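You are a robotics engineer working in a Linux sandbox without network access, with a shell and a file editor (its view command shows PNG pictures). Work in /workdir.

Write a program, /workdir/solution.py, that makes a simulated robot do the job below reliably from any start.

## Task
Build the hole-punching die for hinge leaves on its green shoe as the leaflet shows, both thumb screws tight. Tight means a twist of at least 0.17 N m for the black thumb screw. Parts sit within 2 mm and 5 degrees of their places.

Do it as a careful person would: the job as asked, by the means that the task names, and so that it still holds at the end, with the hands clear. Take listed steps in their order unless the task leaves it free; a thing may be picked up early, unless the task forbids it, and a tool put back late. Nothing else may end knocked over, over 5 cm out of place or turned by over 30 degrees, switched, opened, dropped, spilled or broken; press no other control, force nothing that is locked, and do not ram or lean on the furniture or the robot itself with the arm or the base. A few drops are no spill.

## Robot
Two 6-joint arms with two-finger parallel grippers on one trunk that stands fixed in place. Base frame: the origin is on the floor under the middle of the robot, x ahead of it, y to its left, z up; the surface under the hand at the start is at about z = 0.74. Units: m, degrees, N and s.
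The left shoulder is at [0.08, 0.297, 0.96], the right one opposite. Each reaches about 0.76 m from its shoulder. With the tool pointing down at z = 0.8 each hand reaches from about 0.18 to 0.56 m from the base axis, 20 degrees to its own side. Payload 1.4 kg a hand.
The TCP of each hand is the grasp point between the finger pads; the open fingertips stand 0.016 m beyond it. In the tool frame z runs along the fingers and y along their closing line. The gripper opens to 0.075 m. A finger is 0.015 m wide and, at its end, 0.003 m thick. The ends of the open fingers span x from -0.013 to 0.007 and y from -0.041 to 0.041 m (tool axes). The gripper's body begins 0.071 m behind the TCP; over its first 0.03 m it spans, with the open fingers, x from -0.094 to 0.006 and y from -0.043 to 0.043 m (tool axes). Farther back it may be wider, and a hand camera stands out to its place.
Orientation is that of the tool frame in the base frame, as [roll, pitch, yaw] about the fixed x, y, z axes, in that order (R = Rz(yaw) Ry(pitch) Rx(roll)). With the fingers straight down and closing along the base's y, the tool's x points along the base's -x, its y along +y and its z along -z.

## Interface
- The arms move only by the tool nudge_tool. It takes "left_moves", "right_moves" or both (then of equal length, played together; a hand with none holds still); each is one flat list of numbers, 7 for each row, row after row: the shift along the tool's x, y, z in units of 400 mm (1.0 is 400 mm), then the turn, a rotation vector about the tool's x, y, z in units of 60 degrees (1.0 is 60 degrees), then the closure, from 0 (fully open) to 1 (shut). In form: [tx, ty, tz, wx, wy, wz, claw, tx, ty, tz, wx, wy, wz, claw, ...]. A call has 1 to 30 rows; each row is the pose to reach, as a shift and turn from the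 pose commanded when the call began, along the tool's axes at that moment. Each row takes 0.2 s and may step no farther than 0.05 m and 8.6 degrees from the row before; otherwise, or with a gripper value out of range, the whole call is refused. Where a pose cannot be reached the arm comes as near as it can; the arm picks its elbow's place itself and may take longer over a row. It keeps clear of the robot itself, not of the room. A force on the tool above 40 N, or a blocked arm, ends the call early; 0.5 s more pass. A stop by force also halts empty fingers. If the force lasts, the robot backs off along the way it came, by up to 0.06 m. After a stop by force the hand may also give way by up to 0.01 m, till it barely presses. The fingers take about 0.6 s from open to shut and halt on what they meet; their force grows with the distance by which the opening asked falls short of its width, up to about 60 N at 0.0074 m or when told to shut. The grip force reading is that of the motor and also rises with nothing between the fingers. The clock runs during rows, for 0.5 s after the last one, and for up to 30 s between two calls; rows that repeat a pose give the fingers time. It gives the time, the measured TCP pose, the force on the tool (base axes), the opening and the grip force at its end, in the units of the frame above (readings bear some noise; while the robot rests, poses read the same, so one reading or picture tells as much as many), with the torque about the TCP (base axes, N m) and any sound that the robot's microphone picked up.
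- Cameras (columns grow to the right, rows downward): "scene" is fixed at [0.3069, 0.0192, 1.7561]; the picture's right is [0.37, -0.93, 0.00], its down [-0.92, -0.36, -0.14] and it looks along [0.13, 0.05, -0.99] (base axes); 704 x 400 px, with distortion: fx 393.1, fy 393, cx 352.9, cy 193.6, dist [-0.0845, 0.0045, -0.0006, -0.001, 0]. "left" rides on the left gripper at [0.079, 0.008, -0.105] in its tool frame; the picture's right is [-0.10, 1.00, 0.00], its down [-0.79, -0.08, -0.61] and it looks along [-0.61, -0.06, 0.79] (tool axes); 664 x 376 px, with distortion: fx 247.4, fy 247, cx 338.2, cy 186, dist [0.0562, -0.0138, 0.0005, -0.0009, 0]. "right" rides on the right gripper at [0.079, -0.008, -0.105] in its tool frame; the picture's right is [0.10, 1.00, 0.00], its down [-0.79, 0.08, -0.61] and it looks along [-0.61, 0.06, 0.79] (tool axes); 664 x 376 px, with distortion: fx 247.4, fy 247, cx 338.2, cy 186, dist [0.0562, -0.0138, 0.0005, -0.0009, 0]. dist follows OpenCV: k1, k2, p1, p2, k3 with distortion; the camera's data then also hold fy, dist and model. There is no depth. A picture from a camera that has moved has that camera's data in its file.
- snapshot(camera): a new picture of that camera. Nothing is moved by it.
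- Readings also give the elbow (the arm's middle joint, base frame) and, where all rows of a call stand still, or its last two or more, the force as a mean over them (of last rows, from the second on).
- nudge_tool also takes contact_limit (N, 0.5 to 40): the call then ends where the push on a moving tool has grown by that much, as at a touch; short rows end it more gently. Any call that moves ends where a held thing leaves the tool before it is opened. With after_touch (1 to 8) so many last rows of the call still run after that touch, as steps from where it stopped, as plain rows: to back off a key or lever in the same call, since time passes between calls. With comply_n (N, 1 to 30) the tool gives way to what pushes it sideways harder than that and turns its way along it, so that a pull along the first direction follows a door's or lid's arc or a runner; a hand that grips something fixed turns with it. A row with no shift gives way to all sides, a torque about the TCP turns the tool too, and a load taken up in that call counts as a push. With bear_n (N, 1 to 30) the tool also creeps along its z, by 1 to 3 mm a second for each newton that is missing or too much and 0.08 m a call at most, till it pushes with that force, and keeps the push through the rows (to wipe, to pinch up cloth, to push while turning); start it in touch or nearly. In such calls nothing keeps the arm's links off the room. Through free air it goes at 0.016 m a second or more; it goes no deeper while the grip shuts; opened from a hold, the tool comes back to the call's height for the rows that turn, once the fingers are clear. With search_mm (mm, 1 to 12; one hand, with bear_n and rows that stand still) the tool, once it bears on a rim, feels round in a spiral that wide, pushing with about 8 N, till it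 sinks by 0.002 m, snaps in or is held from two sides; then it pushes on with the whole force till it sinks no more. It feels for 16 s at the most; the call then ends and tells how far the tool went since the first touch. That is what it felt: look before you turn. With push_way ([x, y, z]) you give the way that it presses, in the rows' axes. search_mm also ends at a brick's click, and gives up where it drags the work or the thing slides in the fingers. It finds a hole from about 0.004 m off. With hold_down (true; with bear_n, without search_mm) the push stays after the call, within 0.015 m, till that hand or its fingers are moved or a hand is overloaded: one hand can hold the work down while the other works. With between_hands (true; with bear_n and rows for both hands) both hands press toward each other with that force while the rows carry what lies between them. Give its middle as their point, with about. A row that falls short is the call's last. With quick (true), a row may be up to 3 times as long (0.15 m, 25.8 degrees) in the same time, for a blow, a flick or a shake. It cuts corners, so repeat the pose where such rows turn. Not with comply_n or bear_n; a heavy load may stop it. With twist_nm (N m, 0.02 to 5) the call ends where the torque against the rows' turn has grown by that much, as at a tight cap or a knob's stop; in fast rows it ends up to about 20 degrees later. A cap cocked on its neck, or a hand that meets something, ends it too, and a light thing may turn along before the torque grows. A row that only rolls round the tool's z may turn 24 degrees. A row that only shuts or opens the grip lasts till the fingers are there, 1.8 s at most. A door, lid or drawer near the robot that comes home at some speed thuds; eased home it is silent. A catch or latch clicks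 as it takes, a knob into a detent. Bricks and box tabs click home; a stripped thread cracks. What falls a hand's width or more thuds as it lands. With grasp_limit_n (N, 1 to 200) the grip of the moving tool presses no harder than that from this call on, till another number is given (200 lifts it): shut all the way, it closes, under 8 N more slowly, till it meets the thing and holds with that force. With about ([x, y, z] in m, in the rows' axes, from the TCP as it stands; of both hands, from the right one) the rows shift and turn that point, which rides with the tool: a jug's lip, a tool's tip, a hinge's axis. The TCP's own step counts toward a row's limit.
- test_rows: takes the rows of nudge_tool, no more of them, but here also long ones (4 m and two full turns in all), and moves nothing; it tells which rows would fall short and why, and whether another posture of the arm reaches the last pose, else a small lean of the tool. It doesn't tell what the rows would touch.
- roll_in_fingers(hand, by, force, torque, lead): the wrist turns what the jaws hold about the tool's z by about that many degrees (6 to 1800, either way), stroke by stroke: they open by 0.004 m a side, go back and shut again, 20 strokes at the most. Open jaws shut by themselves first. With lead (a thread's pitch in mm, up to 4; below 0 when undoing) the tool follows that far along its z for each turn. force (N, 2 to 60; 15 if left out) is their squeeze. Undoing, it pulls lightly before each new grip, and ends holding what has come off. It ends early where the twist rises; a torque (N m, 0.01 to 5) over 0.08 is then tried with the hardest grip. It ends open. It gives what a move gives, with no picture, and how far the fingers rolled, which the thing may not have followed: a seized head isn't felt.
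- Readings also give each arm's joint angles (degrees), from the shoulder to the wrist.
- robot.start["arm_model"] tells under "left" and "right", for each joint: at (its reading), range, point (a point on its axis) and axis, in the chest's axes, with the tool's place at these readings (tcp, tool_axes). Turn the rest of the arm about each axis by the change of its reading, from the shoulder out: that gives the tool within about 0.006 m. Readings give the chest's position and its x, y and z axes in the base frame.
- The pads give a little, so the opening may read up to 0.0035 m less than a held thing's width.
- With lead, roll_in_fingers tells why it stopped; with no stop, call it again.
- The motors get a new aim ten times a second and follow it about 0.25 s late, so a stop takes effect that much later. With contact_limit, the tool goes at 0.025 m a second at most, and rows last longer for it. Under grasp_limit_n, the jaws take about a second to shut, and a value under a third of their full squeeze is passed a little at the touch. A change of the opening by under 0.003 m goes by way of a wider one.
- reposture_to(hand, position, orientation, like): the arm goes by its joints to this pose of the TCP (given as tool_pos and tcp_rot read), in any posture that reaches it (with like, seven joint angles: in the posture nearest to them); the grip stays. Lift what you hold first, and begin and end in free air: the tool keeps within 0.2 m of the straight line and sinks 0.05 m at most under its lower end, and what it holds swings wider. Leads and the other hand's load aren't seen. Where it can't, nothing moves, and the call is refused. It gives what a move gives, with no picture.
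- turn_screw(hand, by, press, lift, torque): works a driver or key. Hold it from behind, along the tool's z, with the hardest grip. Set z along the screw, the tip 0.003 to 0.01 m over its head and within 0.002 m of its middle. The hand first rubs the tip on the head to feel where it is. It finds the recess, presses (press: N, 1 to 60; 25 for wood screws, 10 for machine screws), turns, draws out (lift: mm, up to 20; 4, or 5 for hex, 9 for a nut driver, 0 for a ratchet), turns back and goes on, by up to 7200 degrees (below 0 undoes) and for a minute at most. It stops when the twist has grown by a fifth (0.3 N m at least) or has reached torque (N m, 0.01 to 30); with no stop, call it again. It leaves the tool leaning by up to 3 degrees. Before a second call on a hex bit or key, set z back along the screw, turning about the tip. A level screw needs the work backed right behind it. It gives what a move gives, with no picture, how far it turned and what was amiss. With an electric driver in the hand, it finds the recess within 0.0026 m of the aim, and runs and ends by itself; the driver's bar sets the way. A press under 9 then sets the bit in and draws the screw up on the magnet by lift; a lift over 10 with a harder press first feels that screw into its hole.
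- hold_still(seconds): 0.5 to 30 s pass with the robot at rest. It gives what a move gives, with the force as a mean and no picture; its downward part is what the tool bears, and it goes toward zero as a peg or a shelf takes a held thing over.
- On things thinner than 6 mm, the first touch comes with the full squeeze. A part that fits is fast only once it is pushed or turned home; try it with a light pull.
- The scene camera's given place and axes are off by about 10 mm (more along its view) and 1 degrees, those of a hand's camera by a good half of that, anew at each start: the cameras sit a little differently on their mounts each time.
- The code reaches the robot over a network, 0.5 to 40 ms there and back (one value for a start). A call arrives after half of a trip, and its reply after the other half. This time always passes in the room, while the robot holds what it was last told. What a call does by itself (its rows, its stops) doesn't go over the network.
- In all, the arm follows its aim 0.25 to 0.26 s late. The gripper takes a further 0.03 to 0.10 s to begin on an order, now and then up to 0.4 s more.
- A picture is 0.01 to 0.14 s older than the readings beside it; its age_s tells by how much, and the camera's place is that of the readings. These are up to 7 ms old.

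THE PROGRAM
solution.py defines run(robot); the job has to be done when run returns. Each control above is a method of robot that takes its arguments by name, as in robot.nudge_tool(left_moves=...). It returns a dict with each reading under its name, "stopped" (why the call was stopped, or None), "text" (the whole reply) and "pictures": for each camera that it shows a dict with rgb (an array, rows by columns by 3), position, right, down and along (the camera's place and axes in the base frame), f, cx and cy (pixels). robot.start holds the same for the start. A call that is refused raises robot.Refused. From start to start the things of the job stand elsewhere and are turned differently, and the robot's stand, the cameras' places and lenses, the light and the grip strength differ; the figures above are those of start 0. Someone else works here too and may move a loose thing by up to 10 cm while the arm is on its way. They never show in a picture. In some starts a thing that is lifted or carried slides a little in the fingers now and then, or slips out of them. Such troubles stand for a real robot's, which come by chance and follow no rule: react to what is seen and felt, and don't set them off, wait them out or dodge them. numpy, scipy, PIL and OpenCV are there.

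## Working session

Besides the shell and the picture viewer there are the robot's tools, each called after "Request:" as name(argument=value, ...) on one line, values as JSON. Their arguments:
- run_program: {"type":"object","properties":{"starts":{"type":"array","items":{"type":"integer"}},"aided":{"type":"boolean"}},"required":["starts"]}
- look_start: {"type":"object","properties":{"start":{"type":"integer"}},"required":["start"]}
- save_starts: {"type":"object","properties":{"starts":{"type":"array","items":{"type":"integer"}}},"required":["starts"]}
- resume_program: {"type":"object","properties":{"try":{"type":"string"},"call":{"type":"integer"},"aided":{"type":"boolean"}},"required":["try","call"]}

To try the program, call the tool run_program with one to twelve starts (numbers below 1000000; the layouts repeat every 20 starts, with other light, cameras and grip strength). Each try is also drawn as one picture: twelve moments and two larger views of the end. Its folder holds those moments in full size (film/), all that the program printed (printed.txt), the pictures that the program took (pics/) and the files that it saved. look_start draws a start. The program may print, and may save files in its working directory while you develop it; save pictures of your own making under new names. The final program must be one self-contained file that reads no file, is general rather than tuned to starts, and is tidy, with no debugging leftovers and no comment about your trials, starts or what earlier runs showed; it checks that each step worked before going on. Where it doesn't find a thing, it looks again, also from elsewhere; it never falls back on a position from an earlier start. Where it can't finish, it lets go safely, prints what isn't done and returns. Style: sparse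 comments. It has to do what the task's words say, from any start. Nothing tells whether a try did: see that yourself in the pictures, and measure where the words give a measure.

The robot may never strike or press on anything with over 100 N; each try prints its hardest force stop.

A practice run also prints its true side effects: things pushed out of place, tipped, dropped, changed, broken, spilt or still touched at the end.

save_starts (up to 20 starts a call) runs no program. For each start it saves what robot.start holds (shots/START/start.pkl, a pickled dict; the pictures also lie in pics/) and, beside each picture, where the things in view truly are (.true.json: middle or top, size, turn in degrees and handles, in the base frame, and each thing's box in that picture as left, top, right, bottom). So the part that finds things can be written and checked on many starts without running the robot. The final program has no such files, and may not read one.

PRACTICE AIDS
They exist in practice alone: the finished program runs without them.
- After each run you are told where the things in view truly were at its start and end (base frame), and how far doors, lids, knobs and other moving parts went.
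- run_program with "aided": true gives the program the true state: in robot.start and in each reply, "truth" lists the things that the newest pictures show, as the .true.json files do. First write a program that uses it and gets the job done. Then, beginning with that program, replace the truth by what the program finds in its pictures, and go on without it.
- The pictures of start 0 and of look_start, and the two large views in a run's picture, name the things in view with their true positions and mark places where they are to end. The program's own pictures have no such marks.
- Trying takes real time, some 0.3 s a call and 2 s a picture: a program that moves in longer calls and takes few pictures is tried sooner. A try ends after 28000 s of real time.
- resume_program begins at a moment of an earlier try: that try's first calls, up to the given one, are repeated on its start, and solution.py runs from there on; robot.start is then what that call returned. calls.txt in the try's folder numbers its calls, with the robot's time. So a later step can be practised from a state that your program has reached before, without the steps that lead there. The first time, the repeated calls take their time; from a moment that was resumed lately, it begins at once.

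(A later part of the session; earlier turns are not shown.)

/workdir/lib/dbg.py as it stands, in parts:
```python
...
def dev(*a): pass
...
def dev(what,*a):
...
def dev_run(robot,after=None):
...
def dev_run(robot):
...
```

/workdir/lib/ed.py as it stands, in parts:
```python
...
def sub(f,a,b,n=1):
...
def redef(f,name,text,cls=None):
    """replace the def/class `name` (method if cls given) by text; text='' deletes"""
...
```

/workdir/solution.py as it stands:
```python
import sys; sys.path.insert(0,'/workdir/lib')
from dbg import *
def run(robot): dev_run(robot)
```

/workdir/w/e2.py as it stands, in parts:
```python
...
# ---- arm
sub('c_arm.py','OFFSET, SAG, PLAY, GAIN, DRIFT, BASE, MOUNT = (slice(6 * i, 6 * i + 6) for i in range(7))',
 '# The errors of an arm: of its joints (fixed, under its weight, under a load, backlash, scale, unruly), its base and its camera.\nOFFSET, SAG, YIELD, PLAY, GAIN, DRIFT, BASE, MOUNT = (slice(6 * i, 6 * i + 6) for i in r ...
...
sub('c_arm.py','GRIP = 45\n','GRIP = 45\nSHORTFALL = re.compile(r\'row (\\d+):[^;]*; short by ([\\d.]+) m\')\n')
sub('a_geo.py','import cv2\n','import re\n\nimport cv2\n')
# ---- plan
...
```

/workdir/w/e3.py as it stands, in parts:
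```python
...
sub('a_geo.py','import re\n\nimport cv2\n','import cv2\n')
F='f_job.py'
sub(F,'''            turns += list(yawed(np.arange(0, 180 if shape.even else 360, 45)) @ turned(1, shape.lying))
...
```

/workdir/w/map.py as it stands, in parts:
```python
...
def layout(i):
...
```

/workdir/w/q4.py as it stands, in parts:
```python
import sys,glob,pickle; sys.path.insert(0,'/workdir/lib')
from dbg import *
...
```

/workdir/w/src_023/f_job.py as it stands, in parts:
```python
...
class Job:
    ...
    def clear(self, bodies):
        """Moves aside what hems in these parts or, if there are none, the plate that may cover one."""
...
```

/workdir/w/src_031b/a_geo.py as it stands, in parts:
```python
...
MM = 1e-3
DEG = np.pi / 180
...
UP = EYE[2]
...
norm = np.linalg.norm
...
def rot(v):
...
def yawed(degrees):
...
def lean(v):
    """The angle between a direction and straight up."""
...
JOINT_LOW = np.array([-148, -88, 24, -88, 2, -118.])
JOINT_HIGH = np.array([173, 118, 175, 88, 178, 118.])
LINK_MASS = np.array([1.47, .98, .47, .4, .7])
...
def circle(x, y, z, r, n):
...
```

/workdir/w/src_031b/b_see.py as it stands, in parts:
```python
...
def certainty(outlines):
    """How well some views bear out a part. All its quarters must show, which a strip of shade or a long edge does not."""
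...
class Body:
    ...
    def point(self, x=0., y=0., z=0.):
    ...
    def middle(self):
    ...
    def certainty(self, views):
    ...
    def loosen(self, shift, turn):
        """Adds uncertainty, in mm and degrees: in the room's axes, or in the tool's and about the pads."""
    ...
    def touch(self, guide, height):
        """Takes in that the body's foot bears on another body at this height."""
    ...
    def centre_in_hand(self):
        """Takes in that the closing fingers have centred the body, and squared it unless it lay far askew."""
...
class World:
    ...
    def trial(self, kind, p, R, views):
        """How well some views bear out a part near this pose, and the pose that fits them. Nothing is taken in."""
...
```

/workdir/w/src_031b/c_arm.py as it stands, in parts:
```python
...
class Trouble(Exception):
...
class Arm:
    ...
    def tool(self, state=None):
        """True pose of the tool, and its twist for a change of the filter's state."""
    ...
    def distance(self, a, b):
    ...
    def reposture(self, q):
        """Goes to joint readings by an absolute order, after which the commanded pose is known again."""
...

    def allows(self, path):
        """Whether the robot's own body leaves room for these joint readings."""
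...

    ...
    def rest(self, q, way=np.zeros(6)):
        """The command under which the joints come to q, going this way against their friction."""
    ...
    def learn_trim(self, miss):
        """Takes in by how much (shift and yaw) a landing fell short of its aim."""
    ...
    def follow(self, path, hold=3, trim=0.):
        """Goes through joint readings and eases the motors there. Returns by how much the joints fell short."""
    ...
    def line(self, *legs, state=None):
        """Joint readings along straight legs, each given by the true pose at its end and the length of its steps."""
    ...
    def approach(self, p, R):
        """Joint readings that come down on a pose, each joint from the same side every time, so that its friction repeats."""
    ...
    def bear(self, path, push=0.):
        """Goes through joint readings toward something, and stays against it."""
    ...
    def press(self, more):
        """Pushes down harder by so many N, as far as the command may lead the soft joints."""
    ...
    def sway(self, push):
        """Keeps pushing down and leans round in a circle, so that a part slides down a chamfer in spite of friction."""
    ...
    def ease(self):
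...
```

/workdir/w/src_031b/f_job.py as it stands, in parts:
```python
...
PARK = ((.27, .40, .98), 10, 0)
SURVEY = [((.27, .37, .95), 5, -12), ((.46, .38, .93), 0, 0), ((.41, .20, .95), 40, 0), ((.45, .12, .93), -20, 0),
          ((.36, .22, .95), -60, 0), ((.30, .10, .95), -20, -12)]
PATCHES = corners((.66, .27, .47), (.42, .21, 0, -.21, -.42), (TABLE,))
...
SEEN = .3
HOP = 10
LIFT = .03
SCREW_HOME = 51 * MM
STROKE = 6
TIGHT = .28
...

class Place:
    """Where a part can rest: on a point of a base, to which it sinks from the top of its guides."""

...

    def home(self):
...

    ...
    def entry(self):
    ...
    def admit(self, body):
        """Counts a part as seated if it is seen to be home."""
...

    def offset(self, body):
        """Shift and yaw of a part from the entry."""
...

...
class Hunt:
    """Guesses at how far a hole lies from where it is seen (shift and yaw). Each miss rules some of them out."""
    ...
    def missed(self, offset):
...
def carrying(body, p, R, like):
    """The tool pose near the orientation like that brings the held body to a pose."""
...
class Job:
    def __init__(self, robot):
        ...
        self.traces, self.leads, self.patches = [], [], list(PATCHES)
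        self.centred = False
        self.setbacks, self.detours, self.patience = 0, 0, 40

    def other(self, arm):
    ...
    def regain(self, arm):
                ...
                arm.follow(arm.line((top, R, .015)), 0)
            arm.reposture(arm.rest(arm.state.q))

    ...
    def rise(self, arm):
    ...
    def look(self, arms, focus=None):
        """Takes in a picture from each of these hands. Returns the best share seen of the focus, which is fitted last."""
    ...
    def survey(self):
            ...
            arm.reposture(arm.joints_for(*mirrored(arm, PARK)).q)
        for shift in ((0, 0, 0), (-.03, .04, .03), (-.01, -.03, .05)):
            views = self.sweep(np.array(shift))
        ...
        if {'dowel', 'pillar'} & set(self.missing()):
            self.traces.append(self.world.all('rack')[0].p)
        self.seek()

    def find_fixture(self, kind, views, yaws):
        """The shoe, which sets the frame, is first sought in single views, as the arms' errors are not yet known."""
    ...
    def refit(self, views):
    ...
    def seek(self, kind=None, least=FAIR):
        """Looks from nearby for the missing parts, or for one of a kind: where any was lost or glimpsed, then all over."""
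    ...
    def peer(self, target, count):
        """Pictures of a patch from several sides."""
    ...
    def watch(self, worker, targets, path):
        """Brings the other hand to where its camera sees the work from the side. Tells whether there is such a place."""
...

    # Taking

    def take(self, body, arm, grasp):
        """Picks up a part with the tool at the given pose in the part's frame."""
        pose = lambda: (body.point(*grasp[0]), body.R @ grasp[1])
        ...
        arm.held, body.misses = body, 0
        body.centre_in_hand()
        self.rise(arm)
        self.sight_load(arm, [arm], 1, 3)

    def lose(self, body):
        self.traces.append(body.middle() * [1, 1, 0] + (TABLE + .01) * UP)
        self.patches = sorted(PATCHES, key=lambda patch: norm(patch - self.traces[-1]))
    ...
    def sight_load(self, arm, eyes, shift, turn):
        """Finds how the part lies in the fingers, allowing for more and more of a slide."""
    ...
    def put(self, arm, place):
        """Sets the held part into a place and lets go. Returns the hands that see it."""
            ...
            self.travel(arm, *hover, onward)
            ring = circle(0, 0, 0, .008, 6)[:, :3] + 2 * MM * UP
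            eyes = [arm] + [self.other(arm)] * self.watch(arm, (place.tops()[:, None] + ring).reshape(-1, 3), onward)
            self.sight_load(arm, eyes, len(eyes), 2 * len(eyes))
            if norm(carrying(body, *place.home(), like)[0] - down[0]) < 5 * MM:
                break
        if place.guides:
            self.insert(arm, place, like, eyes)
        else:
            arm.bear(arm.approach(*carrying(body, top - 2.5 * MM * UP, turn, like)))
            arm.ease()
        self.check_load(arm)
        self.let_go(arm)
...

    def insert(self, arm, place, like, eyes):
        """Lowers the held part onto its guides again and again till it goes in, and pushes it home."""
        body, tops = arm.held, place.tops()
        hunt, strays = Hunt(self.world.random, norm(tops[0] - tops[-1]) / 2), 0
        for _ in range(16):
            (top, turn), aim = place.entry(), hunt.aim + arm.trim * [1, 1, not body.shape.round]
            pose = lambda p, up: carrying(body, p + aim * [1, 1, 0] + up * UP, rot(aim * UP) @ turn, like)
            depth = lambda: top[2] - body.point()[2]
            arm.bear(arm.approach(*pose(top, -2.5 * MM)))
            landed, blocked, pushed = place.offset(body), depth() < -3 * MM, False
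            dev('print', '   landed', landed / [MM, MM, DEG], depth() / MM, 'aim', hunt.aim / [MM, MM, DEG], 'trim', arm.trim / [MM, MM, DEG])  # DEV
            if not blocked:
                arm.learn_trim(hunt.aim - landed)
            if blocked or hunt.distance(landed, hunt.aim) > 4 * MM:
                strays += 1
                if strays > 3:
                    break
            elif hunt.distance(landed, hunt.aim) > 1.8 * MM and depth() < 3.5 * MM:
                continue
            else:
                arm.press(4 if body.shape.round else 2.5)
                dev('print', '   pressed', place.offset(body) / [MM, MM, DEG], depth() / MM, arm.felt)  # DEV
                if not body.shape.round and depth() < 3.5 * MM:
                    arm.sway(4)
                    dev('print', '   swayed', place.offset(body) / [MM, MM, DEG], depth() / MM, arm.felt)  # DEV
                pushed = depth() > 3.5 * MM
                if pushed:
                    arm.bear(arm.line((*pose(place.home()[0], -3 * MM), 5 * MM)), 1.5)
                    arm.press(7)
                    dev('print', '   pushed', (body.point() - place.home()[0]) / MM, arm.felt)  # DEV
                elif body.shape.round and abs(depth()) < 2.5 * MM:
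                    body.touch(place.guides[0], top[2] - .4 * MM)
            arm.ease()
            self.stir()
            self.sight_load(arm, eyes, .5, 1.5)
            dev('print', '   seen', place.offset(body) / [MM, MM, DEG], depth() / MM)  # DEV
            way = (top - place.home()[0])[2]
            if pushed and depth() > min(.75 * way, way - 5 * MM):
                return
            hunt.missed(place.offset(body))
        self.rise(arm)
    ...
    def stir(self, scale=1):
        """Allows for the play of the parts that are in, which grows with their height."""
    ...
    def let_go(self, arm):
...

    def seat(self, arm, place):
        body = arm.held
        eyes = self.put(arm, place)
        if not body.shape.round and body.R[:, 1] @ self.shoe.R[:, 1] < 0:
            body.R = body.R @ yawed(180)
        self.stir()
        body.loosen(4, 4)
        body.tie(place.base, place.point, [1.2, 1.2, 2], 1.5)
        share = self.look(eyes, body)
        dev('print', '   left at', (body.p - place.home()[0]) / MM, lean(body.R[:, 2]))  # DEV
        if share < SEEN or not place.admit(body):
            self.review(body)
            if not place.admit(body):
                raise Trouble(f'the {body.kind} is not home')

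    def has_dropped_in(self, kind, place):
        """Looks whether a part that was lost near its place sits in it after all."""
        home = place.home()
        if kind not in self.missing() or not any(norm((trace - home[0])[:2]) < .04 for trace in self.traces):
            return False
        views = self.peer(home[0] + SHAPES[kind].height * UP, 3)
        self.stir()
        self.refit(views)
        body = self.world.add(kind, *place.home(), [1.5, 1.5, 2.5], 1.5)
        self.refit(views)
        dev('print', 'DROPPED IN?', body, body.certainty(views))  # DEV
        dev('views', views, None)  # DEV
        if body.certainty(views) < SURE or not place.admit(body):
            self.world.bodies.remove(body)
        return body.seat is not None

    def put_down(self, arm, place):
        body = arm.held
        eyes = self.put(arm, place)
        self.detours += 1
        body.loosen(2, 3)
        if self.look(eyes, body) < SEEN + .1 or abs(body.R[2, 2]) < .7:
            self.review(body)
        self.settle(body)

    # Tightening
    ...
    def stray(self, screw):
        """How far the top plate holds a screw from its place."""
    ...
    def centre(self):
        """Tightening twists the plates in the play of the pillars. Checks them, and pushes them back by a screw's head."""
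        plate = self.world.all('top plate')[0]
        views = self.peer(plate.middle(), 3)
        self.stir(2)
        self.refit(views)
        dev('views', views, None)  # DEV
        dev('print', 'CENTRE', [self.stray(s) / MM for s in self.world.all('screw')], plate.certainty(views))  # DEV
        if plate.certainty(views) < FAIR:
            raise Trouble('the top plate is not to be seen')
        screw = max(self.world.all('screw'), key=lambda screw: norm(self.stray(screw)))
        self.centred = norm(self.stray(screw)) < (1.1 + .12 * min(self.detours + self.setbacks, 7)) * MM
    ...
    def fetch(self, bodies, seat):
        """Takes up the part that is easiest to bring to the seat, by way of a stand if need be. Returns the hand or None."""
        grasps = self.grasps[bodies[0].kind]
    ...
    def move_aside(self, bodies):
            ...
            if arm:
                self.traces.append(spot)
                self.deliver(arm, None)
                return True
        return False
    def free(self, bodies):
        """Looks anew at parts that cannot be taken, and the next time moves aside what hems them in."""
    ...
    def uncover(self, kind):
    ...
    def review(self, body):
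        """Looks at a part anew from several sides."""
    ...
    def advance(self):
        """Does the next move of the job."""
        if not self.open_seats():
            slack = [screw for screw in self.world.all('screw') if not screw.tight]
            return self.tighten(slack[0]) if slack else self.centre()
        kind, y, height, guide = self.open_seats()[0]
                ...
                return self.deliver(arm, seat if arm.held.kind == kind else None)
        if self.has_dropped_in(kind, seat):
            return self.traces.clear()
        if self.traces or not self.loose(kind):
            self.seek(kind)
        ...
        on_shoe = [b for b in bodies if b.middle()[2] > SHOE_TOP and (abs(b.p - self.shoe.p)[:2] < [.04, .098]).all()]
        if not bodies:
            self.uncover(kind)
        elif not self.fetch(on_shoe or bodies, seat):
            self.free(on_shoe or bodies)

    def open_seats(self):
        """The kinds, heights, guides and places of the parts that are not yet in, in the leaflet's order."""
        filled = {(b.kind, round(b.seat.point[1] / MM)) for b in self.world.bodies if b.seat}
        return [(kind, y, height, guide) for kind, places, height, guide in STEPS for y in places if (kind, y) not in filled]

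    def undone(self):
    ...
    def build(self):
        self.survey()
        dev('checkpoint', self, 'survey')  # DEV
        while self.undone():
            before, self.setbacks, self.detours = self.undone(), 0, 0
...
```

```bash
cd /workdir && cat > w/e1.py <<'E'
import sys; sys.path.insert(0,'/workdir/lib')
from ed import *
sub('a_geo.py','JOINT_HIGH = np.array([173, 118, 175, 88, 178, 118.])','JOINT_HIGH = np.array([173, 118, 175, 85, 178, 118.])')
sub('f_job.py','''SURVEY = [((.27, .37, .95), 5, -12), ((.46, .38, .93), 0, 0), ((.41, .20, .95), 40, 0), ((.45, .12, .93), -20, 0),
          ((.36, .22, .95), -60, 0), ((.30, .10, .95), -20, -12)]''','''SURVEY = [((.27, .37, .95), 5, -12), ((.46, .38, .92), 0, 0), ((.41, .20, .95), 40, 0), ((.44, .13, .925), -20, 1),
          ((.36, .22, .95), -60, 0), ((.30, .115, .935), -20, -10)]''')
sub('f_job.py','for shift in ((0, 0, 0), (-.03, .04, .03), (-.01, -.03, .05)):','for shift in ((0, 0, 0), (-.03, .04, .01), (-.02, -.02, -.02)):')
# survey inside the loop
sub('f_job.py','''        self.survey()
        dev('checkpoint', self, 'survey')  # DEV
        while self.undone():''','''        while self.undone():''')
sub('f_job.py','''        """Does the next move of the job."""
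''','''        """Does the next move of the job."""
        if not self.shoe:
            return self.survey()
''')
sub('f_job.py','''            self.traces.append(self.world.all('rack')[0].p)
        self.seek()
''','''            self.traces.append(self.world.all('rack')[0].p)
        self.seek()
        dev('checkpoint', self, 'survey')  # DEV
''')
# anchor
sub('c_arm.py','''    def allows(self, path):''','''    def anchor(self):
        self.reposture(self.rest(self.state.q))

    def allows(self, path):''')
sub('f_job.py','''            arm.reposture(arm.rest(arm.state.q))''','''            arm.anchor()''')

redef('f_job.py','insert','''
    def insert(self, arm, place, like, eyes):
        """Lowers the held part onto its guides again and again till it goes in, and pushes it home. Tells whether it did."""
        body, tops = arm.held, place.tops()
        hunt, strays = Hunt(self.world.random, norm(tops[0] - tops[-1]) / 2), 0
        for _ in range(16):
            (top, turn), aim = place.entry(), hunt.aim + arm.trim * [1, 1, not body.shape.round]
            pose = lambda p, up: carrying(body, p + aim * [1, 1, 0] + up * UP, rot(aim * UP) @ turn, like)
            arm.bear(arm.approach(*pose(top, -2.5 * MM)))
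            landed, blocked, pushed = place.offset(body), place.depth(body) < -3 * MM, False
            dev('print', '   landed', landed / [MM, MM, DEG], place.depth(body) / MM, 'aim', hunt.aim / [MM, MM, DEG], 'trim', arm.trim / [MM, MM, DEG])  # DEV
            if not blocked:
                arm.learn_trim(hunt.aim - landed)
            if blocked or hunt.distance(landed, hunt.aim) > 4 * MM:
                strays += 1
            elif hunt.distance(landed, hunt.aim) > 1.8 * MM and place.depth(body) < ENTERED:
                continue
            else:
                try:
                    pushed = self.enter(arm, place, eyes)
                    if pushed:
                        arm.bear(arm.line((*pose(place.home()[0], -3 * MM), 5 * MM)), 1.5)
                        arm.press(7)
                        dev('print', '   pushed', (body.point() - place.home()[0]) / MM, arm.felt)  # DEV
                except Trouble:
                    if not arm.adrift:
                        raise
                    dev('print', '   STOPPED in contact')  # DEV
                    arm.anchor()
                    strays += 1
            arm.ease()
            self.stir()
            self.sight_load(arm, eyes, .5, 1.5)
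            depth, way = place.depth(body), (top - place.home()[0])[2]
            dev('print', '   seen', place.offset(body) / [MM, MM, DEG], depth / MM, 'cocked', cocked(body) / MM)  # DEV
            if pushed and depth > min(.75 * way, way - 5 * MM):
                return True
            hunt.missed(place.offset(body))
            if depth + cocked(body) > 2 * ENTERED:
                self.suspects |= {guide for guide in place.guides if guide.shape.round}
            if cocked(body) > ENTERED:
                # Lifted as it is, the plate would wedge on its guide.
                arm.follow(arm.line((*pose(top, cocked(body) - depth), 3 * MM)), 1)
            if strays > 3:
                break
        return False

    def enter(self, arm, place, eyes):
        """Presses on a part that has landed. Tells whether it sinks in; a plate must be seen to do so at both ends."""
        body = arm.held
        arm.press(4 if body.shape.round else 2.5)
        dev('print', '   pressed', place.offset(body) / [MM, MM, DEG], place.depth(body) / MM, arm.felt)  # DEV
        if body.shape.round:
            if abs(place.depth(body)) < 2.5 * MM:
                body.touch(place.guides[0], place.entry()[0][2] - .4 * MM)
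            return place.depth(body) > ENTERED
        for swayed in range(3):
            if swayed:
                arm.sway(3 + swayed)
                dev('print', '   swayed', place.offset(body) / [MM, MM, DEG], place.depth(body) / MM, arm.felt)  # DEV
            if place.depth(body) > ENTERED:
                self.stir()
                self.sight_load(arm, eyes, .5, 3)
                dev('print', '   ends', place.depth(body) / MM, cocked(body) / MM)  # DEV
                if place.depth(body) - cocked(body) > 2.5 * MM:
                    return True
            elif swayed:
                break
        return False
''','Job')
sub('f_job.py','''        if place.guides:
            self.insert(arm, place, like, eyes)
        else:
            arm.bear(arm.approach(*carrying(body, top - 2.5 * MM * UP, turn, like)))
            arm.ease()
''','''        if not place.guides:
            arm.bear(arm.approach(*carrying(body, top - 2.5 * MM * UP, turn, like)))
            arm.ease()
        elif not self.insert(arm, place, like, eyes):
            self.rise(arm)
            raise Trouble(f'the {body.kind} does not go in')
''')
sub('f_job.py','''    def offset(self, body):''','''    def depth(self, body):
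        return self.entry()[0][2] - body.point()[2]

    def offset(self, body):''')
sub('f_job.py','''class Place:''','''def cocked(body):
    """How much higher a plate stands at its upper guide hole than at its middle."""
    return 0 if body.shape.round else abs(body.pose()[1][2, 1]) * .41 * body.shape.length


class Place:''')
sub('f_job.py','LIFT = .03\n','LIFT = .03\nENTERED = 3.5 * MM\n')
sub('f_job.py','''        self.centred = False
        self.setbacks''','''        self.suspects, self.centred = set(), False
        self.setbacks''')
E
python w/e1.py && grep -n "self.take\|self.fetch\|self.seat\b\|self.seat(" src/f_job.py
```

```text
775:                self.take(body, arm, grasp)
789:            (self.seat if best[1] is seat else self.put_down)(arm, best[1])
827:            arm = self.fetch([body], None)
885:        elif not self.fetch(on_shoe or bodies, seat):
```

```bash
cd /workdir && cat > w/e2.py <<'E'
import sys; sys.path.insert(0,'/workdir/lib')
from ed import *
sub('f_job.py','''        body.centre_in_hand()
        self.rise(arm)
        self.sight_load(arm, [arm], 1, 3)
''','''        body.centre_in_hand()

    def lift(self, arm):
        self.rise(arm)
        self.sight_load(arm, [arm], 1, 3)
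''')
sub('f_job.py','"""Picks up a part with the tool at the given pose in the part\'s frame."""','"""Grips a part with the tool at the given pose in the part\'s frame."""')
sub('f_job.py','"""Takes up the part that is easiest','"""Grips the part that is easiest')
sub('f_job.py','''                self.traces.append(spot)
''','''                self.traces.append(spot)
                self.lift(arm)
''')
sub('f_job.py','''            ring = circle(0, 0, 0, .008, 6)[:, :3] + 2 * MM * UP
            eyes = [arm] + [self.other(arm)] * self.watch(arm, (place.tops()[:, None] + ring).reshape(-1, 3), onward)
''','''            eyes = self.eyes_on(arm, place.tops(), onward)
''')
sub('f_job.py','''    # Taking
''','''    def eyes_on(self, worker, points, path):
        rings = points[:, None] + circle(0, 0, 2 * MM, 8 * MM, 6)[:, :3]
        return [worker] + [self.other(worker)] * self.watch(worker, rings.reshape(-1, 3), path)

    # Taking
''')
redef('f_job.py','seat','''
    def seat(self, arm, place):
        body = arm.held
        self.confirm(body, place, self.put(arm, place))

    def confirm(self, body, place, eyes):
        """Sees that a part that was let go is home."""
        if not body.shape.round and body.R[:, 1] @ self.shoe.R[:, 1] < 0:
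            body.R = body.R @ yawed(180)
        self.stir()
        body.loosen(4, 4)
        body.tie(place.base, place.point, [1.2, 1.2, 2], 1.5)
        share = self.look(eyes, body)
        dev('print', '   left at', (body.p - place.home()[0]) / MM, lean(body.R[:, 2]))  # DEV
        if share < SEEN or not place.admit(body):
            self.review(body)
            if not place.admit(body):
                raise Trouble(f'the {body.kind} is not home')

    def riders(self, place):
        """The parts that sit on the guide that belongs in a place."""
        return [b for b in self.world.bodies if b.seat and any(g.shape.round and norm((g.p - place.home()[0])[:2]) < .01
                                                               for g in b.seat.guides)]

    def check_guide(self, guide):
        """Looks whether a part that jammed on a guide has drawn it out of the shoe."""
        views = self.peer(guide.point(z=guide.shape.height), 3)
        self.stir(2)
        self.refit(views)
        self.world.bodies.remove(guide)
        drawn, p, R = self.world.trial(guide.kind, guide.p * [1, 1, 0] + SHOE_TOP * UP, guide.R, views)
        self.world.bodies.append(guide)
        dev('print', 'GUIDE', guide, guide.certainty(views), 'drawn', drawn, p)  # DEV
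        dev('views', views, None)  # DEV
        if drawn > max(guide.certainty(views), FAIR):
            guide.p, guide.R, guide.seat = p, R, None
            guide.loosen(2, 2)
        elif guide.certainty(views) < LIKELY and all(body.shape.round for body in self.riders(guide.seat)):
            for body in self.riders(guide.seat) + [guide]:
                self.lose(body)

    def work_in(self, arm, place):
        """Works a guide back into the shoe without drawing it out of the parts that sit on it."""
        body = arm.held
        eyes = self.eyes_on(arm, body.point(z=body.shape.height - .02)[None], [arm.state.q])
        self.sight_load(arm, eyes, 1, 3)
        home = self.insert(arm, place, arm.tool()[1], eyes)
        self.let_go(arm)
        if not home:
            raise Trouble(f'the {body.kind} does not go back in')
        self.confirm(body, place, eyes)
''','Job')
sub('f_job.py','''        if self.has_dropped_in(kind, seat):
            return self.traces.clear()
''','''        if self.suspects:
            return self.check_guide(self.suspects.pop())
        if self.has_dropped_in(kind, seat):
            return self.traces.clear()
''')
sub('f_job.py','''        if not bodies:
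            self.uncover(kind)
        elif not self.fetch(on_shoe or bodies, seat):
            self.free(on_shoe or bodies)
''','''        if not bodies:
            return self.uncover(kind)
        if kind == 'screw' and any(seat.admit(screw) for screw in on_shoe):
            return None
        arm = self.fetch(on_shoe or bodies, seat)
        if not arm:
            return self.free(on_shoe or bodies)
        threaded = self.riders(seat) and norm(seat.offset(arm.held)[:2]) < .01
        return self.work_in(arm, seat) if threaded else self.lift(arm)
''')
sub('f_job.py','''        self.rise(arm)
        raise self.lose(screw)
''','''        self.rise(arm)
        self.check_top()
        raise self.lose(screw)

    def check_top(self):
        plate = self.world.all('top plate')[0]
        views = self.peer(plate.middle(), 3)
        self.stir(2)
        self.refit(views)
        dev('views', views, None)  # DEV
        dev('print', 'CENTRE', [self.stray(s) / MM for s in self.world.all('screw')], plate.certainty(views))  # DEV
        if plate.certainty(views) < FAIR:
            raise Trouble('the top plate is not to be seen in its place')
''')
sub('f_job.py','''        plate = self.world.all('top plate')[0]
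        views = self.peer(plate.middle(), 3)
        self.stir(2)
        self.refit(views)
        dev('views', views, None)  # DEV
        dev('print', 'CENTRE', [self.stray(s) / MM for s in self.world.all('screw')], plate.certainty(views))  # DEV
        if plate.certainty(views) < FAIR:
            raise Trouble('the top plate is not to be seen')
        screw = max(''','''        self.check_top()
        screw = max(''')
E
python w/e2.py && sed -n '/def advance/,/def open_seats/p' src/f_job.py; cat w/mock.py | head -80; cat lib/build.py
```

```text
    def advance(self):
        """Does the next move of the job."""
        if not self.shoe:
            return self.survey()
        if not self.open_seats():
            slack = [screw for screw in self.world.all('screw') if not screw.tight]
            return self.tighten(slack[0]) if slack else self.centre()
        kind, y, height, guide = self.open_seats()[0]
        guides = [g for g in self.world.all(guide) if not (SHAPES[kind].round and g.shape.round) or g.seat.point[1] == y * MM]
        seat = Place(self.shoe, np.array([0, y, height]) * MM, guides=guides)
        for arm in self.arms:
            if arm.held:
                self.check_load(arm)
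                self.regain(arm)
                return self.deliver(arm, seat if arm.held.kind == kind else None)
        if self.suspects:
            return self.check_guide(self.suspects.pop())
        if self.has_dropped_in(kind, seat):
            return self.traces.clear()
        if self.traces or not self.loose(kind):
            self.seek(kind)
        bodies = self.loose(kind)
        on_shoe = [b for b in bodies if b.middle()[2] > SHOE_TOP and (abs(b.p - self.shoe.p)[:2] < [.04, .098]).all()]
        if not bodies:
            return self.uncover(kind)
        if kind == 'screw' and any(seat.admit(screw) for screw in on_shoe):
            return None
        arm = self.fetch(on_shoe or bodies, seat)
        if not arm:
            return self.free(on_shoe or bodies)
        threaded = self.riders(seat) and norm(seat.offset(arm.held)[:2]) < .01
        return self.work_in(arm, seat) if threaded else self.lift(arm)

    def open_seats(self):
# kinematic mock of the robot: checks the planner on all layouts
import sys; sys.path.insert(0,'/workdir/w')
from map import *
import dbg
class Rb:
    start=pickle.load(open('/workdir/shots/0/start.pkl','rb'))
    class Refused(Exception): pass
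OUT=[]; T=[0]; VERB=[False]
def mdev(what,*a):
    if what=='print' and VERB[0]: print('%4.0f'%T[0],' '.join(map(fmt,a)))
    if what!='print': return
    if a[0]=='TAKE': OUT.append('%s%s:%.0f'%(a[1].kind[:2]+'P'*('plate' in a[1].kind),'LR'[a[3]],a[5]))
    if a[0]==' PUT cost': OUT.append('>%.0f'%a[1] if a[2] is True else '>stand(%.2f,%.2f)'%tuple(a[2][:2]))
    if a[0]=='TROUBLE': OUT.append('!'+str(a[1])+str(a[2]))
    if a[0]=='SWING': OUT.append('swing%s:%d/%.0f'%('LR'[a[1]],a[3],a[2]))
M.dev=mdev
def send(s,commands,force=np.zeros(3),via=None,**o):
    T[0]+=.2*len(commands)+.5
    if joint_room(np.array(commands)).min()<-2: s.adrift=True; raise Trouble('the arm fell short')
    if o.get('check',True):
        rel=Relief(s.world.lying(),cell=2*MM) if len(commands)>8 else None
        if rel is not None:
            pts=np.vstack([HAND_POINTS]); d=max(depth_in(rel,placed(pts,*s.tool(State(q,np.zeros(6),0,np.zeros(3)))[:2]),0) for q in commands[::2])
            if d>0: OUT.append('HIT%.0f'%(d/MM))
    s.command=commands[-1]; s.state=State(commands[-1],s.lag_at(commands[-1],via),s.state.opening,s.weight()); s.twist=.5*(s.claw>.99)
Arm.send=send; Arm.rest=lambda s,q,way=None:q; Arm.give=lambda s,q,f:0*q; Arm.learn_lead=lambda *a:None; Arm.allows=lambda *a:True; Arm.spans=lambda *a:True
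def rep(s,q): send(s,[q]); s.adrift=False
Arm.reposture=rep
def grip(s,opening,force=0):
    s.set_opening(opening); s.state.opening=opening or .012; T[0]+=1.5
Arm.grip=grip
Job.look=lambda *a:1
rng=np.random.default_rng(0)
def sight_load(s,arm,eyes,shift,turn):
    b=arm.held; arm.state.opening=b.shape.width
    if shift==1:
        b.R=rot(np.zeros(3))@b.R
        if not b.shape.round:
            if abs(b.R[1,0])>np.cos(6*DEG): pass
        r=turned(1,rng.normal()*2); b.p=PADS+r@(b.p-PADS)+rng.normal(size=3)*[MM,0,.7*MM]; b.R=r@b.R
Job.sight_load=sight_load
def insert(s,arm,place,like,eyes):
    arm.bear(arm.approach(*carrying(arm.held,*place.entry(),like))); arm.bear(arm.line((*carrying(arm.held,*place.home(),like),.005))); T[0]+=8
Job.insert=insert
def sight_screw(s,arm,screw): screw.p[2]=s.shoe.p[2]+SCREW_HOME
Job.sight_screw=sight_screw; Job.stir=lambda *a:None; Job.review=lambda *a:None;  Job.has_dropped_in=lambda *a:False
Body.tie=lambda *a:None
oldput=Job.put
def put(s,arm,place):
    b=arm.held; e=oldput(s,arm,place); p,R=place.home(); b.p=p
    b.R=R if b.shape.round or b.R[:,1]@R[:,1]>0 else R@yawed(180)
    if b.shape.round and abs(R[2,2])<.7: b.p,b.R=(x[0] for x in b.shape.laid(Relief([]),(b.middle()+rng.normal(size=3)*.003)[None],bearing(R[None,:,2])+rng.normal()*8))
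    return e
def centre(s):
    for sc in s.world.all('screw'):
        for a in rng.uniform(0,360,2):
            try: s.nudge(sc,yawed(a)[:,0])
            except Trouble as e: OUT.append('!nudge%.0f'%a)
    s.centred=True
Job.centre=centre
Job.put=put; Job.settle=lambda *a:None
def lose(s,b):
    OUT.append('dropped%.0f'%lean(b.R[:,2]))
    if b.shape.round: b.p,b.R=(x[0] for x in b.shape.laid(Relief([]),b.middle()[None],bearing(b.R[None,:,2])))
    return Trouble('lost')
Job.lose=lose
def seek(s,*a):
    if s.traces and len(s.world.all('bush'))<3: s.world.add('bush',[.56,-.14,TABLE],EYE,.5,.5)
    s.traces.clear()
Job.seek=seek
def make(i,seed=0):
    global rng; rng=np.random.default_rng(seed)
    job=Job(Rb); w=job.world; L=layout(i); w.random=np.random.default_rng(seed)
    pil=min([t['centre'] for t in L if t['name']=='guide pillar'],key=lambda c:c[1]); sh=np.array([pil[0]-.03,pil[1]-.295,.762])
    fs=[f for f in sorted(glob.glob('/workdir/w/worlds/*.pkl')) if int(f.split('start')[1][:-4])%20==i]
    found=[b for f in fs for b in pickle.load(open(f,'rb'))]
    job.shoe=w.add('shoe',sh,EYE,.01,.01); w.add('rack',sh+[-.0195,.282,.001],EYE,.01,.01); w.add('tray',sh+[-.01,-.27,-.004],EYE,.01,.01)
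    lf=[b for b in found if b[0]=='leaflet']; w.add(*(lf[0] if lf else ('leaflet',sh+[.215,0,-.022],EYE)),.01,.01)
    for t in L:
        k=NAMES[t['name']]; c=np.array(t['centre']); S=SHAPES[k]
import glob,os
def text(): return ''.join(open(f).read() for f in sorted(glob.glob('/workdir/src/[a-z]_*.py')))
def load():
    import types,sys
    m=types.ModuleType('main'); sys.modules['main']=m
    for f in sorted(glob.glob('/workdir/src/[a-z]_*.py')): exec(compile(open(f).read(),f,'exec'),m.__dict__)
    return m
```

```bash
cd /workdir && cat > w/e3.py <<'E'
import sys; sys.path.insert(0,'/workdir/lib')
from ed import *
redef('f_job.py','riders','''
    def riders(self, kind, place):
        """The parts that sit on the guide of this kind that belongs in a place."""
        is_it = lambda guide: guide.kind == kind and norm((guide.point() - place.home()[0])[:2]) < .012
        return [b for b in self.world.bodies if b.seat and any(map(is_it, b.seat.guides))]
''','Job')
sub('f_job.py','''        if drawn > max(guide.certainty(views), FAIR):
            guide.p, guide.R, guide.seat = p, R, None
            guide.loosen(2, 2)
        elif guide.certainty(views) < LIKELY and all(body.shape.round for body in self.riders(guide.seat)):
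            for body in self.riders(guide.seat) + [guide]:
''','''        riders = self.riders(guide.kind, guide.seat)
        if drawn > max(guide.certainty(views), FAIR):
            guide.p, guide.R, guide.seat = p, R, None
            guide.loosen(2, 2)
        elif guide.certainty(views) < LIKELY and all(body.shape.round for body in riders):
            for body in riders + [guide]:
''')
sub('f_job.py','threaded = self.riders(seat) and','threaded = self.riders(kind, seat) and')
E
python w/e3.py && sed -i 's/T\[0\]+=8$/T[0]+=8; return True/' w/mock.py && cat > w/dev_solution.py <<'E'
import sys,os; sys.path.insert(0,'/workdir/lib')
from dbg import *
def sabotage():
    old=Job.advance; done=[]
    def advance(s):
        if not done and s.shoe and s.open_seats() and s.open_seats()[0][0]=='punch' and not any(a.held for a in s.arms):
            done.append(1); g=s.world.all('pillar')[0]; seat=g.seat; print('SABOTAGE')
            arm=s.fetch([g],seat); p,R,_=arm.tool()
            arm.follow(arm.line((p+.028*UP,R,.004)),2); arm.follow(arm.line((p+[.008,.002,.028],R,.004)),2)
            arm.bear(arm.line((p+[.008,.002,.012],R,.004))); arm.ease(); s.let_go(arm)
            g.p,g.R=seat.home(); g.loosen(2,2); g.tie(s.shoe,seat.point,[1.2,1.2,.3],1); s.suspects|=set(s.world.all('pillar'))
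        return old(s)
    Job.advance=advance
def run(robot):
    if int(os.getcwd().split('start')[-1]) in (102,110): sabotage()
    dev_run(robot)
E
cp w/dev_solution.py solution.py; (timeout 500 python w/mock.py 4 7 13 17 2>&1 | cut -c1-600) & (timeout 500 python w/mock.py 1 11 18 19 2>&1 | cut -c1-600); wait
```

```text
 4 OK sim803 cpu32 doL:3>1 doL:5>2 diPR:6>3 buR:3>0 buR:5>1 buR:11>2 piL:2>1 piL:6>3 spR:2>1 spR:1>2 puPR:5>3 puR:4>0 puL:6>2 puL:7>2 toPR:5>3 scR:3>1 scL:6>3 swingR:12/8 swingR:12/9
 7 OK sim842 cpu44 doL:1>0 doL:1>0 diPR:6>1 buL:3>0 buL:3>0 buR:3>0 piL:1>0 piL:1>1 spL:1>0 spL:2>1 puPR:4>1 puL:4>0 puL:4>1 puL:4>0 toPR:28>stand(0.36,-0.24) toPR:4>1 scL:2>1 scL:3>1 swingR:12/8 swingL:12/7
13 OK sim789 cpu39 doL:1>0 doL:1>0 diPR:4>1 buR:3>1 buR:4>1 buL:4>1 piL:0>0 piL:1>0 spL:1>0 spL:1>0 puPR:3>1 puL:3>0 puL:4>0 puL:5>1 toPR:2>1 scL:2>0 scL:3>0 swingL:12/7 swingR:12/7
17 OK sim825 cpu43 doL:1>0 doL:1>0 diPR:12>2 buL:3>0 buL:3>1 buR:4>1 piL:1>0 piL:1>0 spL:1>0 spL:1>0 puPR:7>2 puL:5>1 puL:5>1 puL:8>2 toPR:34>stand(0.34,0.02) toPL:3>1 scL:2>0 scL:3>0 swingL:12/7 swingL:12/8
 1 OK sim814 cpu43 doL:1>0 doL:1>0 diPR:12>2 buL:4>0 buL:5>1 buL:6>0 piL:1>0 piL:1>0 spL:1>0 spL:2>1 puPR:8>2 puL:4>0 puL:5>1 puL:22>stand(0.28,0.32) puL:9>3 toPL:3>1 scL:2>0 scL:5>2 swingL:12/7 swingL:12/8
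11 OK sim792 cpu35 doL:2>1 doR:3>1 diPR:3>0 buR:2>0 buR:3>0 buR:3>0 piL:1>1 piR:4>1 spR:1>0 spR:1>0 puPR:3>1 puR:3>0 puR:4>0 puL:6>2 toPR:3>1 scR:3>0 scR:4>1 swingR:12/7 swingR:12/7
18 OK sim830 cpu50 doL:1>0 doL:1>1 diPR:3>0 buL:3>0 buL:3>0 buL:3>1 piL:1>0 piL:2>1 spL:1>0 spR:1>0 puPR:3>0 puL:4>0 puL:4>1 puL:25>stand(0.30,-0.16) puR:10>3 toPR:2>0 scL:2>0 scR:2>0 swingR:12/7 swingL:12/7
19 Traceback (most recent call last):
  File "/workdir/w/mock.py", line 106, in one
    try: job.build(); end='OK'
         ~~~~~~~~~^^
  File "/workdir/src/f_job.py", line 956, in build
    self.advance()
    ~~~~~~~~~~~~^^
  File "/workdir/src/f_job.py", line 915, in advance
    return self.tighten(slack[0]) if slack else self.centre()
           ~~~~~~~~~~~~^^^^^^^^^^
  File "/workdir/src/f_job.py", line 656, in tighten
    arm, grasp = self.swing_about(screw)
                 ~~~~~~~~~~~~~~~~^^^^^^^
  File "/workdir/src/f_job.py", line 639, in swing_about
    grasps, home = self.grasps['screw'], self.shoe.point(*screw.seat.point[:2], SCREW_HOME)
                                                          ^^^^^^^^^^^^^^^^
AttributeError: 'NoneType' object has no attribute 'point'
 sim714 cpu52 doL:1>0 doL:1>0 diPR:8>1 buL:3>0 buL:4>1 toPR:12>stand(0.26,-0.10) buR:4>1 piL:0>0 piL:1>0 spL:1>0 spL:1>0 puPR:5>1 puL:3>0 puL:4>0 puL:4>0 toPL:3>1 scL:2>0 scL:3>0 swingL:12/7
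```

```bash
cd /workdir && sed -n 80,120p w/mock.py; python - <<'E'
import sys; sys.path.insert(0,'/workdir/w')
from map import *
for t in layout(19):
    if 'screw' in t['name']: print(t)
E
```

```text
        k=NAMES[t['name']]; c=np.array(t['centre']); S=SHAPES[k]
        near=[b for b in found if b[0]==k and norm(b[1]+b[2]@S.centre-c)<.012]
        R=yawed(t['yaw']+90) if 'plate' in k else EYE
        if t['tilt']>2:
            if near: R=rot(unit(swing(UP,near[0][2][:,2]))*t['tilt']*DEG)@R
            else:
                rel=Relief(w.bodies[:3],cell=MM); Rs=[rot(np.r_[np.cos(a),np.sin(a),0]*t['tilt']*DEG)@R for a in np.arange(0,360,5)*DEG]
                R=min(Rs,key=lambda R:depth_in(rel,(S.lines[:,:3]-S.centre)@R.T+c,0))
        w.add(k,c-R@S.centre,R,.5,.5)
    s0=w.all('screw')[0].p; o=[b for b in found if b[0]=='screw' and norm(b[1]-s0)>.02]
    if o: w.add('screw',o[0][1]*[1,1,0]+UP*(TABLE if abs(o[0][1][2]-TABLE)<.003 else o[0][1][2]),EYE,.5,.5)
    else:
        G=corners(np.arange(.25,.6,.01),np.arange(-.4,.4,.01),(TABLE,)); G=G[Relief(w.bodies).height(G,.04)<TABLE+MM]; w.add('screw',G[rng.integers(len(G))],EYE,.5,.5)
    for k in os.environ.get('LAY','').split():
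        b=w.all(k)[0]; G=corners(np.arange(.25,.62,.01),np.arange(-.4,.4,.01),(TABLE,)); rel=Relief([x for x in w.bodies if x is not b])
        G=G[(rel.height(G,b.shape.reach+.01)<TABLE+MM)]; b.p,b.R=(x[0] for x in b.shape.laid(rel,G[rng.integers(len(G))][None],rng.uniform(0,360,1)))
    for k in os.environ.get('FLIP','').split():
        b=w.all(k)[0]; G=corners(np.arange(.25,.6,.01),np.arange(-.4,.4,.01),(TABLE,)); rel=Relief([x for x in w.bodies if x is not b])
        G=G[(rel.height(G,b.shape.reach+.01)<TABLE+MM)]; b.p,b.R=G[rng.integers(len(G))]+b.shape.height*UP,turned(1,180)
    for a in job.arms:
        a.errors[OFFSET]=rng.normal(size=6)*[1,1,1.3,1.8,1.5,1.5]; a.errors[BASE]=rng.normal(size=6)*.003; a.errors[PLAY]=0
        a.reposture(a.joints_for(*mirrored(a,PARK)).q)
    job.survey=lambda:None
    return job
def one(a):
    i,seed=a; t=time.time(); OUT.clear(); T[0]=0; job=make(i,seed)
    try: job.build(); end='OK'
    except Trouble as e: end='FAIL '+str(e)
    except Exception: end=traceback.format_exc()
    o=' '.join(OUT).replace(' >','>')
    return '%2d %s sim%.0f cpu%.0f %s'%(i,end,T[0],time.time()-t,o)
if __name__=='__main__':
    seed=int(os.environ.get('SEED',0)); A=[(int(x),seed) for x in sys.argv[1:]] or [(i,seed) for i in range(20)]
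    if len(A)==1: VERB[0]=bool(os.environ.get('V')); print(one(A[0]))
    else:
        with multiprocessing.Pool(2) as P:
            for o in P.imap(one,A): print(o,flush=True)
{'name': 'black thumb screw', 'centre': [0.283, 0.244, 0.759], 'size': [0.025, 0.025, 0.039], 'yaw': -170.0, 'tilt': 0, 'foot_top_z': [0.74, 0.779], 'box': [338, 46, 359, 70]}
{'name': 'black thumb screw', 'centre': [0.293, 0.19, 0.759], 'size': [0.025, 0.025, 0.039], 'yaw': 94.0, 'tilt': 0, 'foot_top_z': [0.74, 0.779], 'box': [295, 56, 316, 79]}
```

```bash
cd /workdir; ls; ls runs | tail -30; cat lib/build.py; cat lib/final.py; wc src/*; diff solution.py w/dev_solution.py && echo same; grep -n "SABOTAGE" -r src lib w/*.py | head
```

```text
lib
pics
resume.txt
runs
shots
solution.py
src
start0
states
w
029_start51
029_start52
029_start53
029_start57
029_start58
029_start59
030_start61
030_start62
030_start64
030_start65
030_start67
030_start68
030_start69
030_start70
030_start73
030_start77
030_start78
030_start79
031_start80
031_start82
031_start83
031_start84
031_start86
031_start87
031_start89
031_start91
031_start92
031_start94
031_start95
031_start96
import glob,os
def text(): return ''.join(open(f).read() for f in sorted(glob.glob('/workdir/src/[a-z]_*.py')))
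def load():
    import types,sys
    m=types.ModuleType('main'); sys.modules['main']=m
    for f in sorted(glob.glob('/workdir/src/[a-z]_*.py')): exec(compile(open(f).read(),f,'exec'),m.__dict__)
    return m
import sys; sys.path.insert(0,'/workdir/lib'); import build,re
t=''.join(l for l in build.text().splitlines(True) if not l.rstrip().endswith('# DEV'))
assert 'dev(' not in t; compile(t,'solution.py','exec'); open('/workdir/w/final.py','w').write(t); print(len(t.splitlines()),'lines')
   385   2593  17859 src/a_geo.py
   422   2765  20379 src/b_see.py
   338   2112  16986 src/c_arm.py
   265   1956  15029 src/d_find.py
   264   2041  14060 src/e_plan.py
   991   5680  48654 src/f_job.py
  2665  17147 132967 total
same
w/dev_solution.py:7:            done.append(1); g=s.world.all('pillar')[0]; seat=g.seat; print('SABOTAGE')
```

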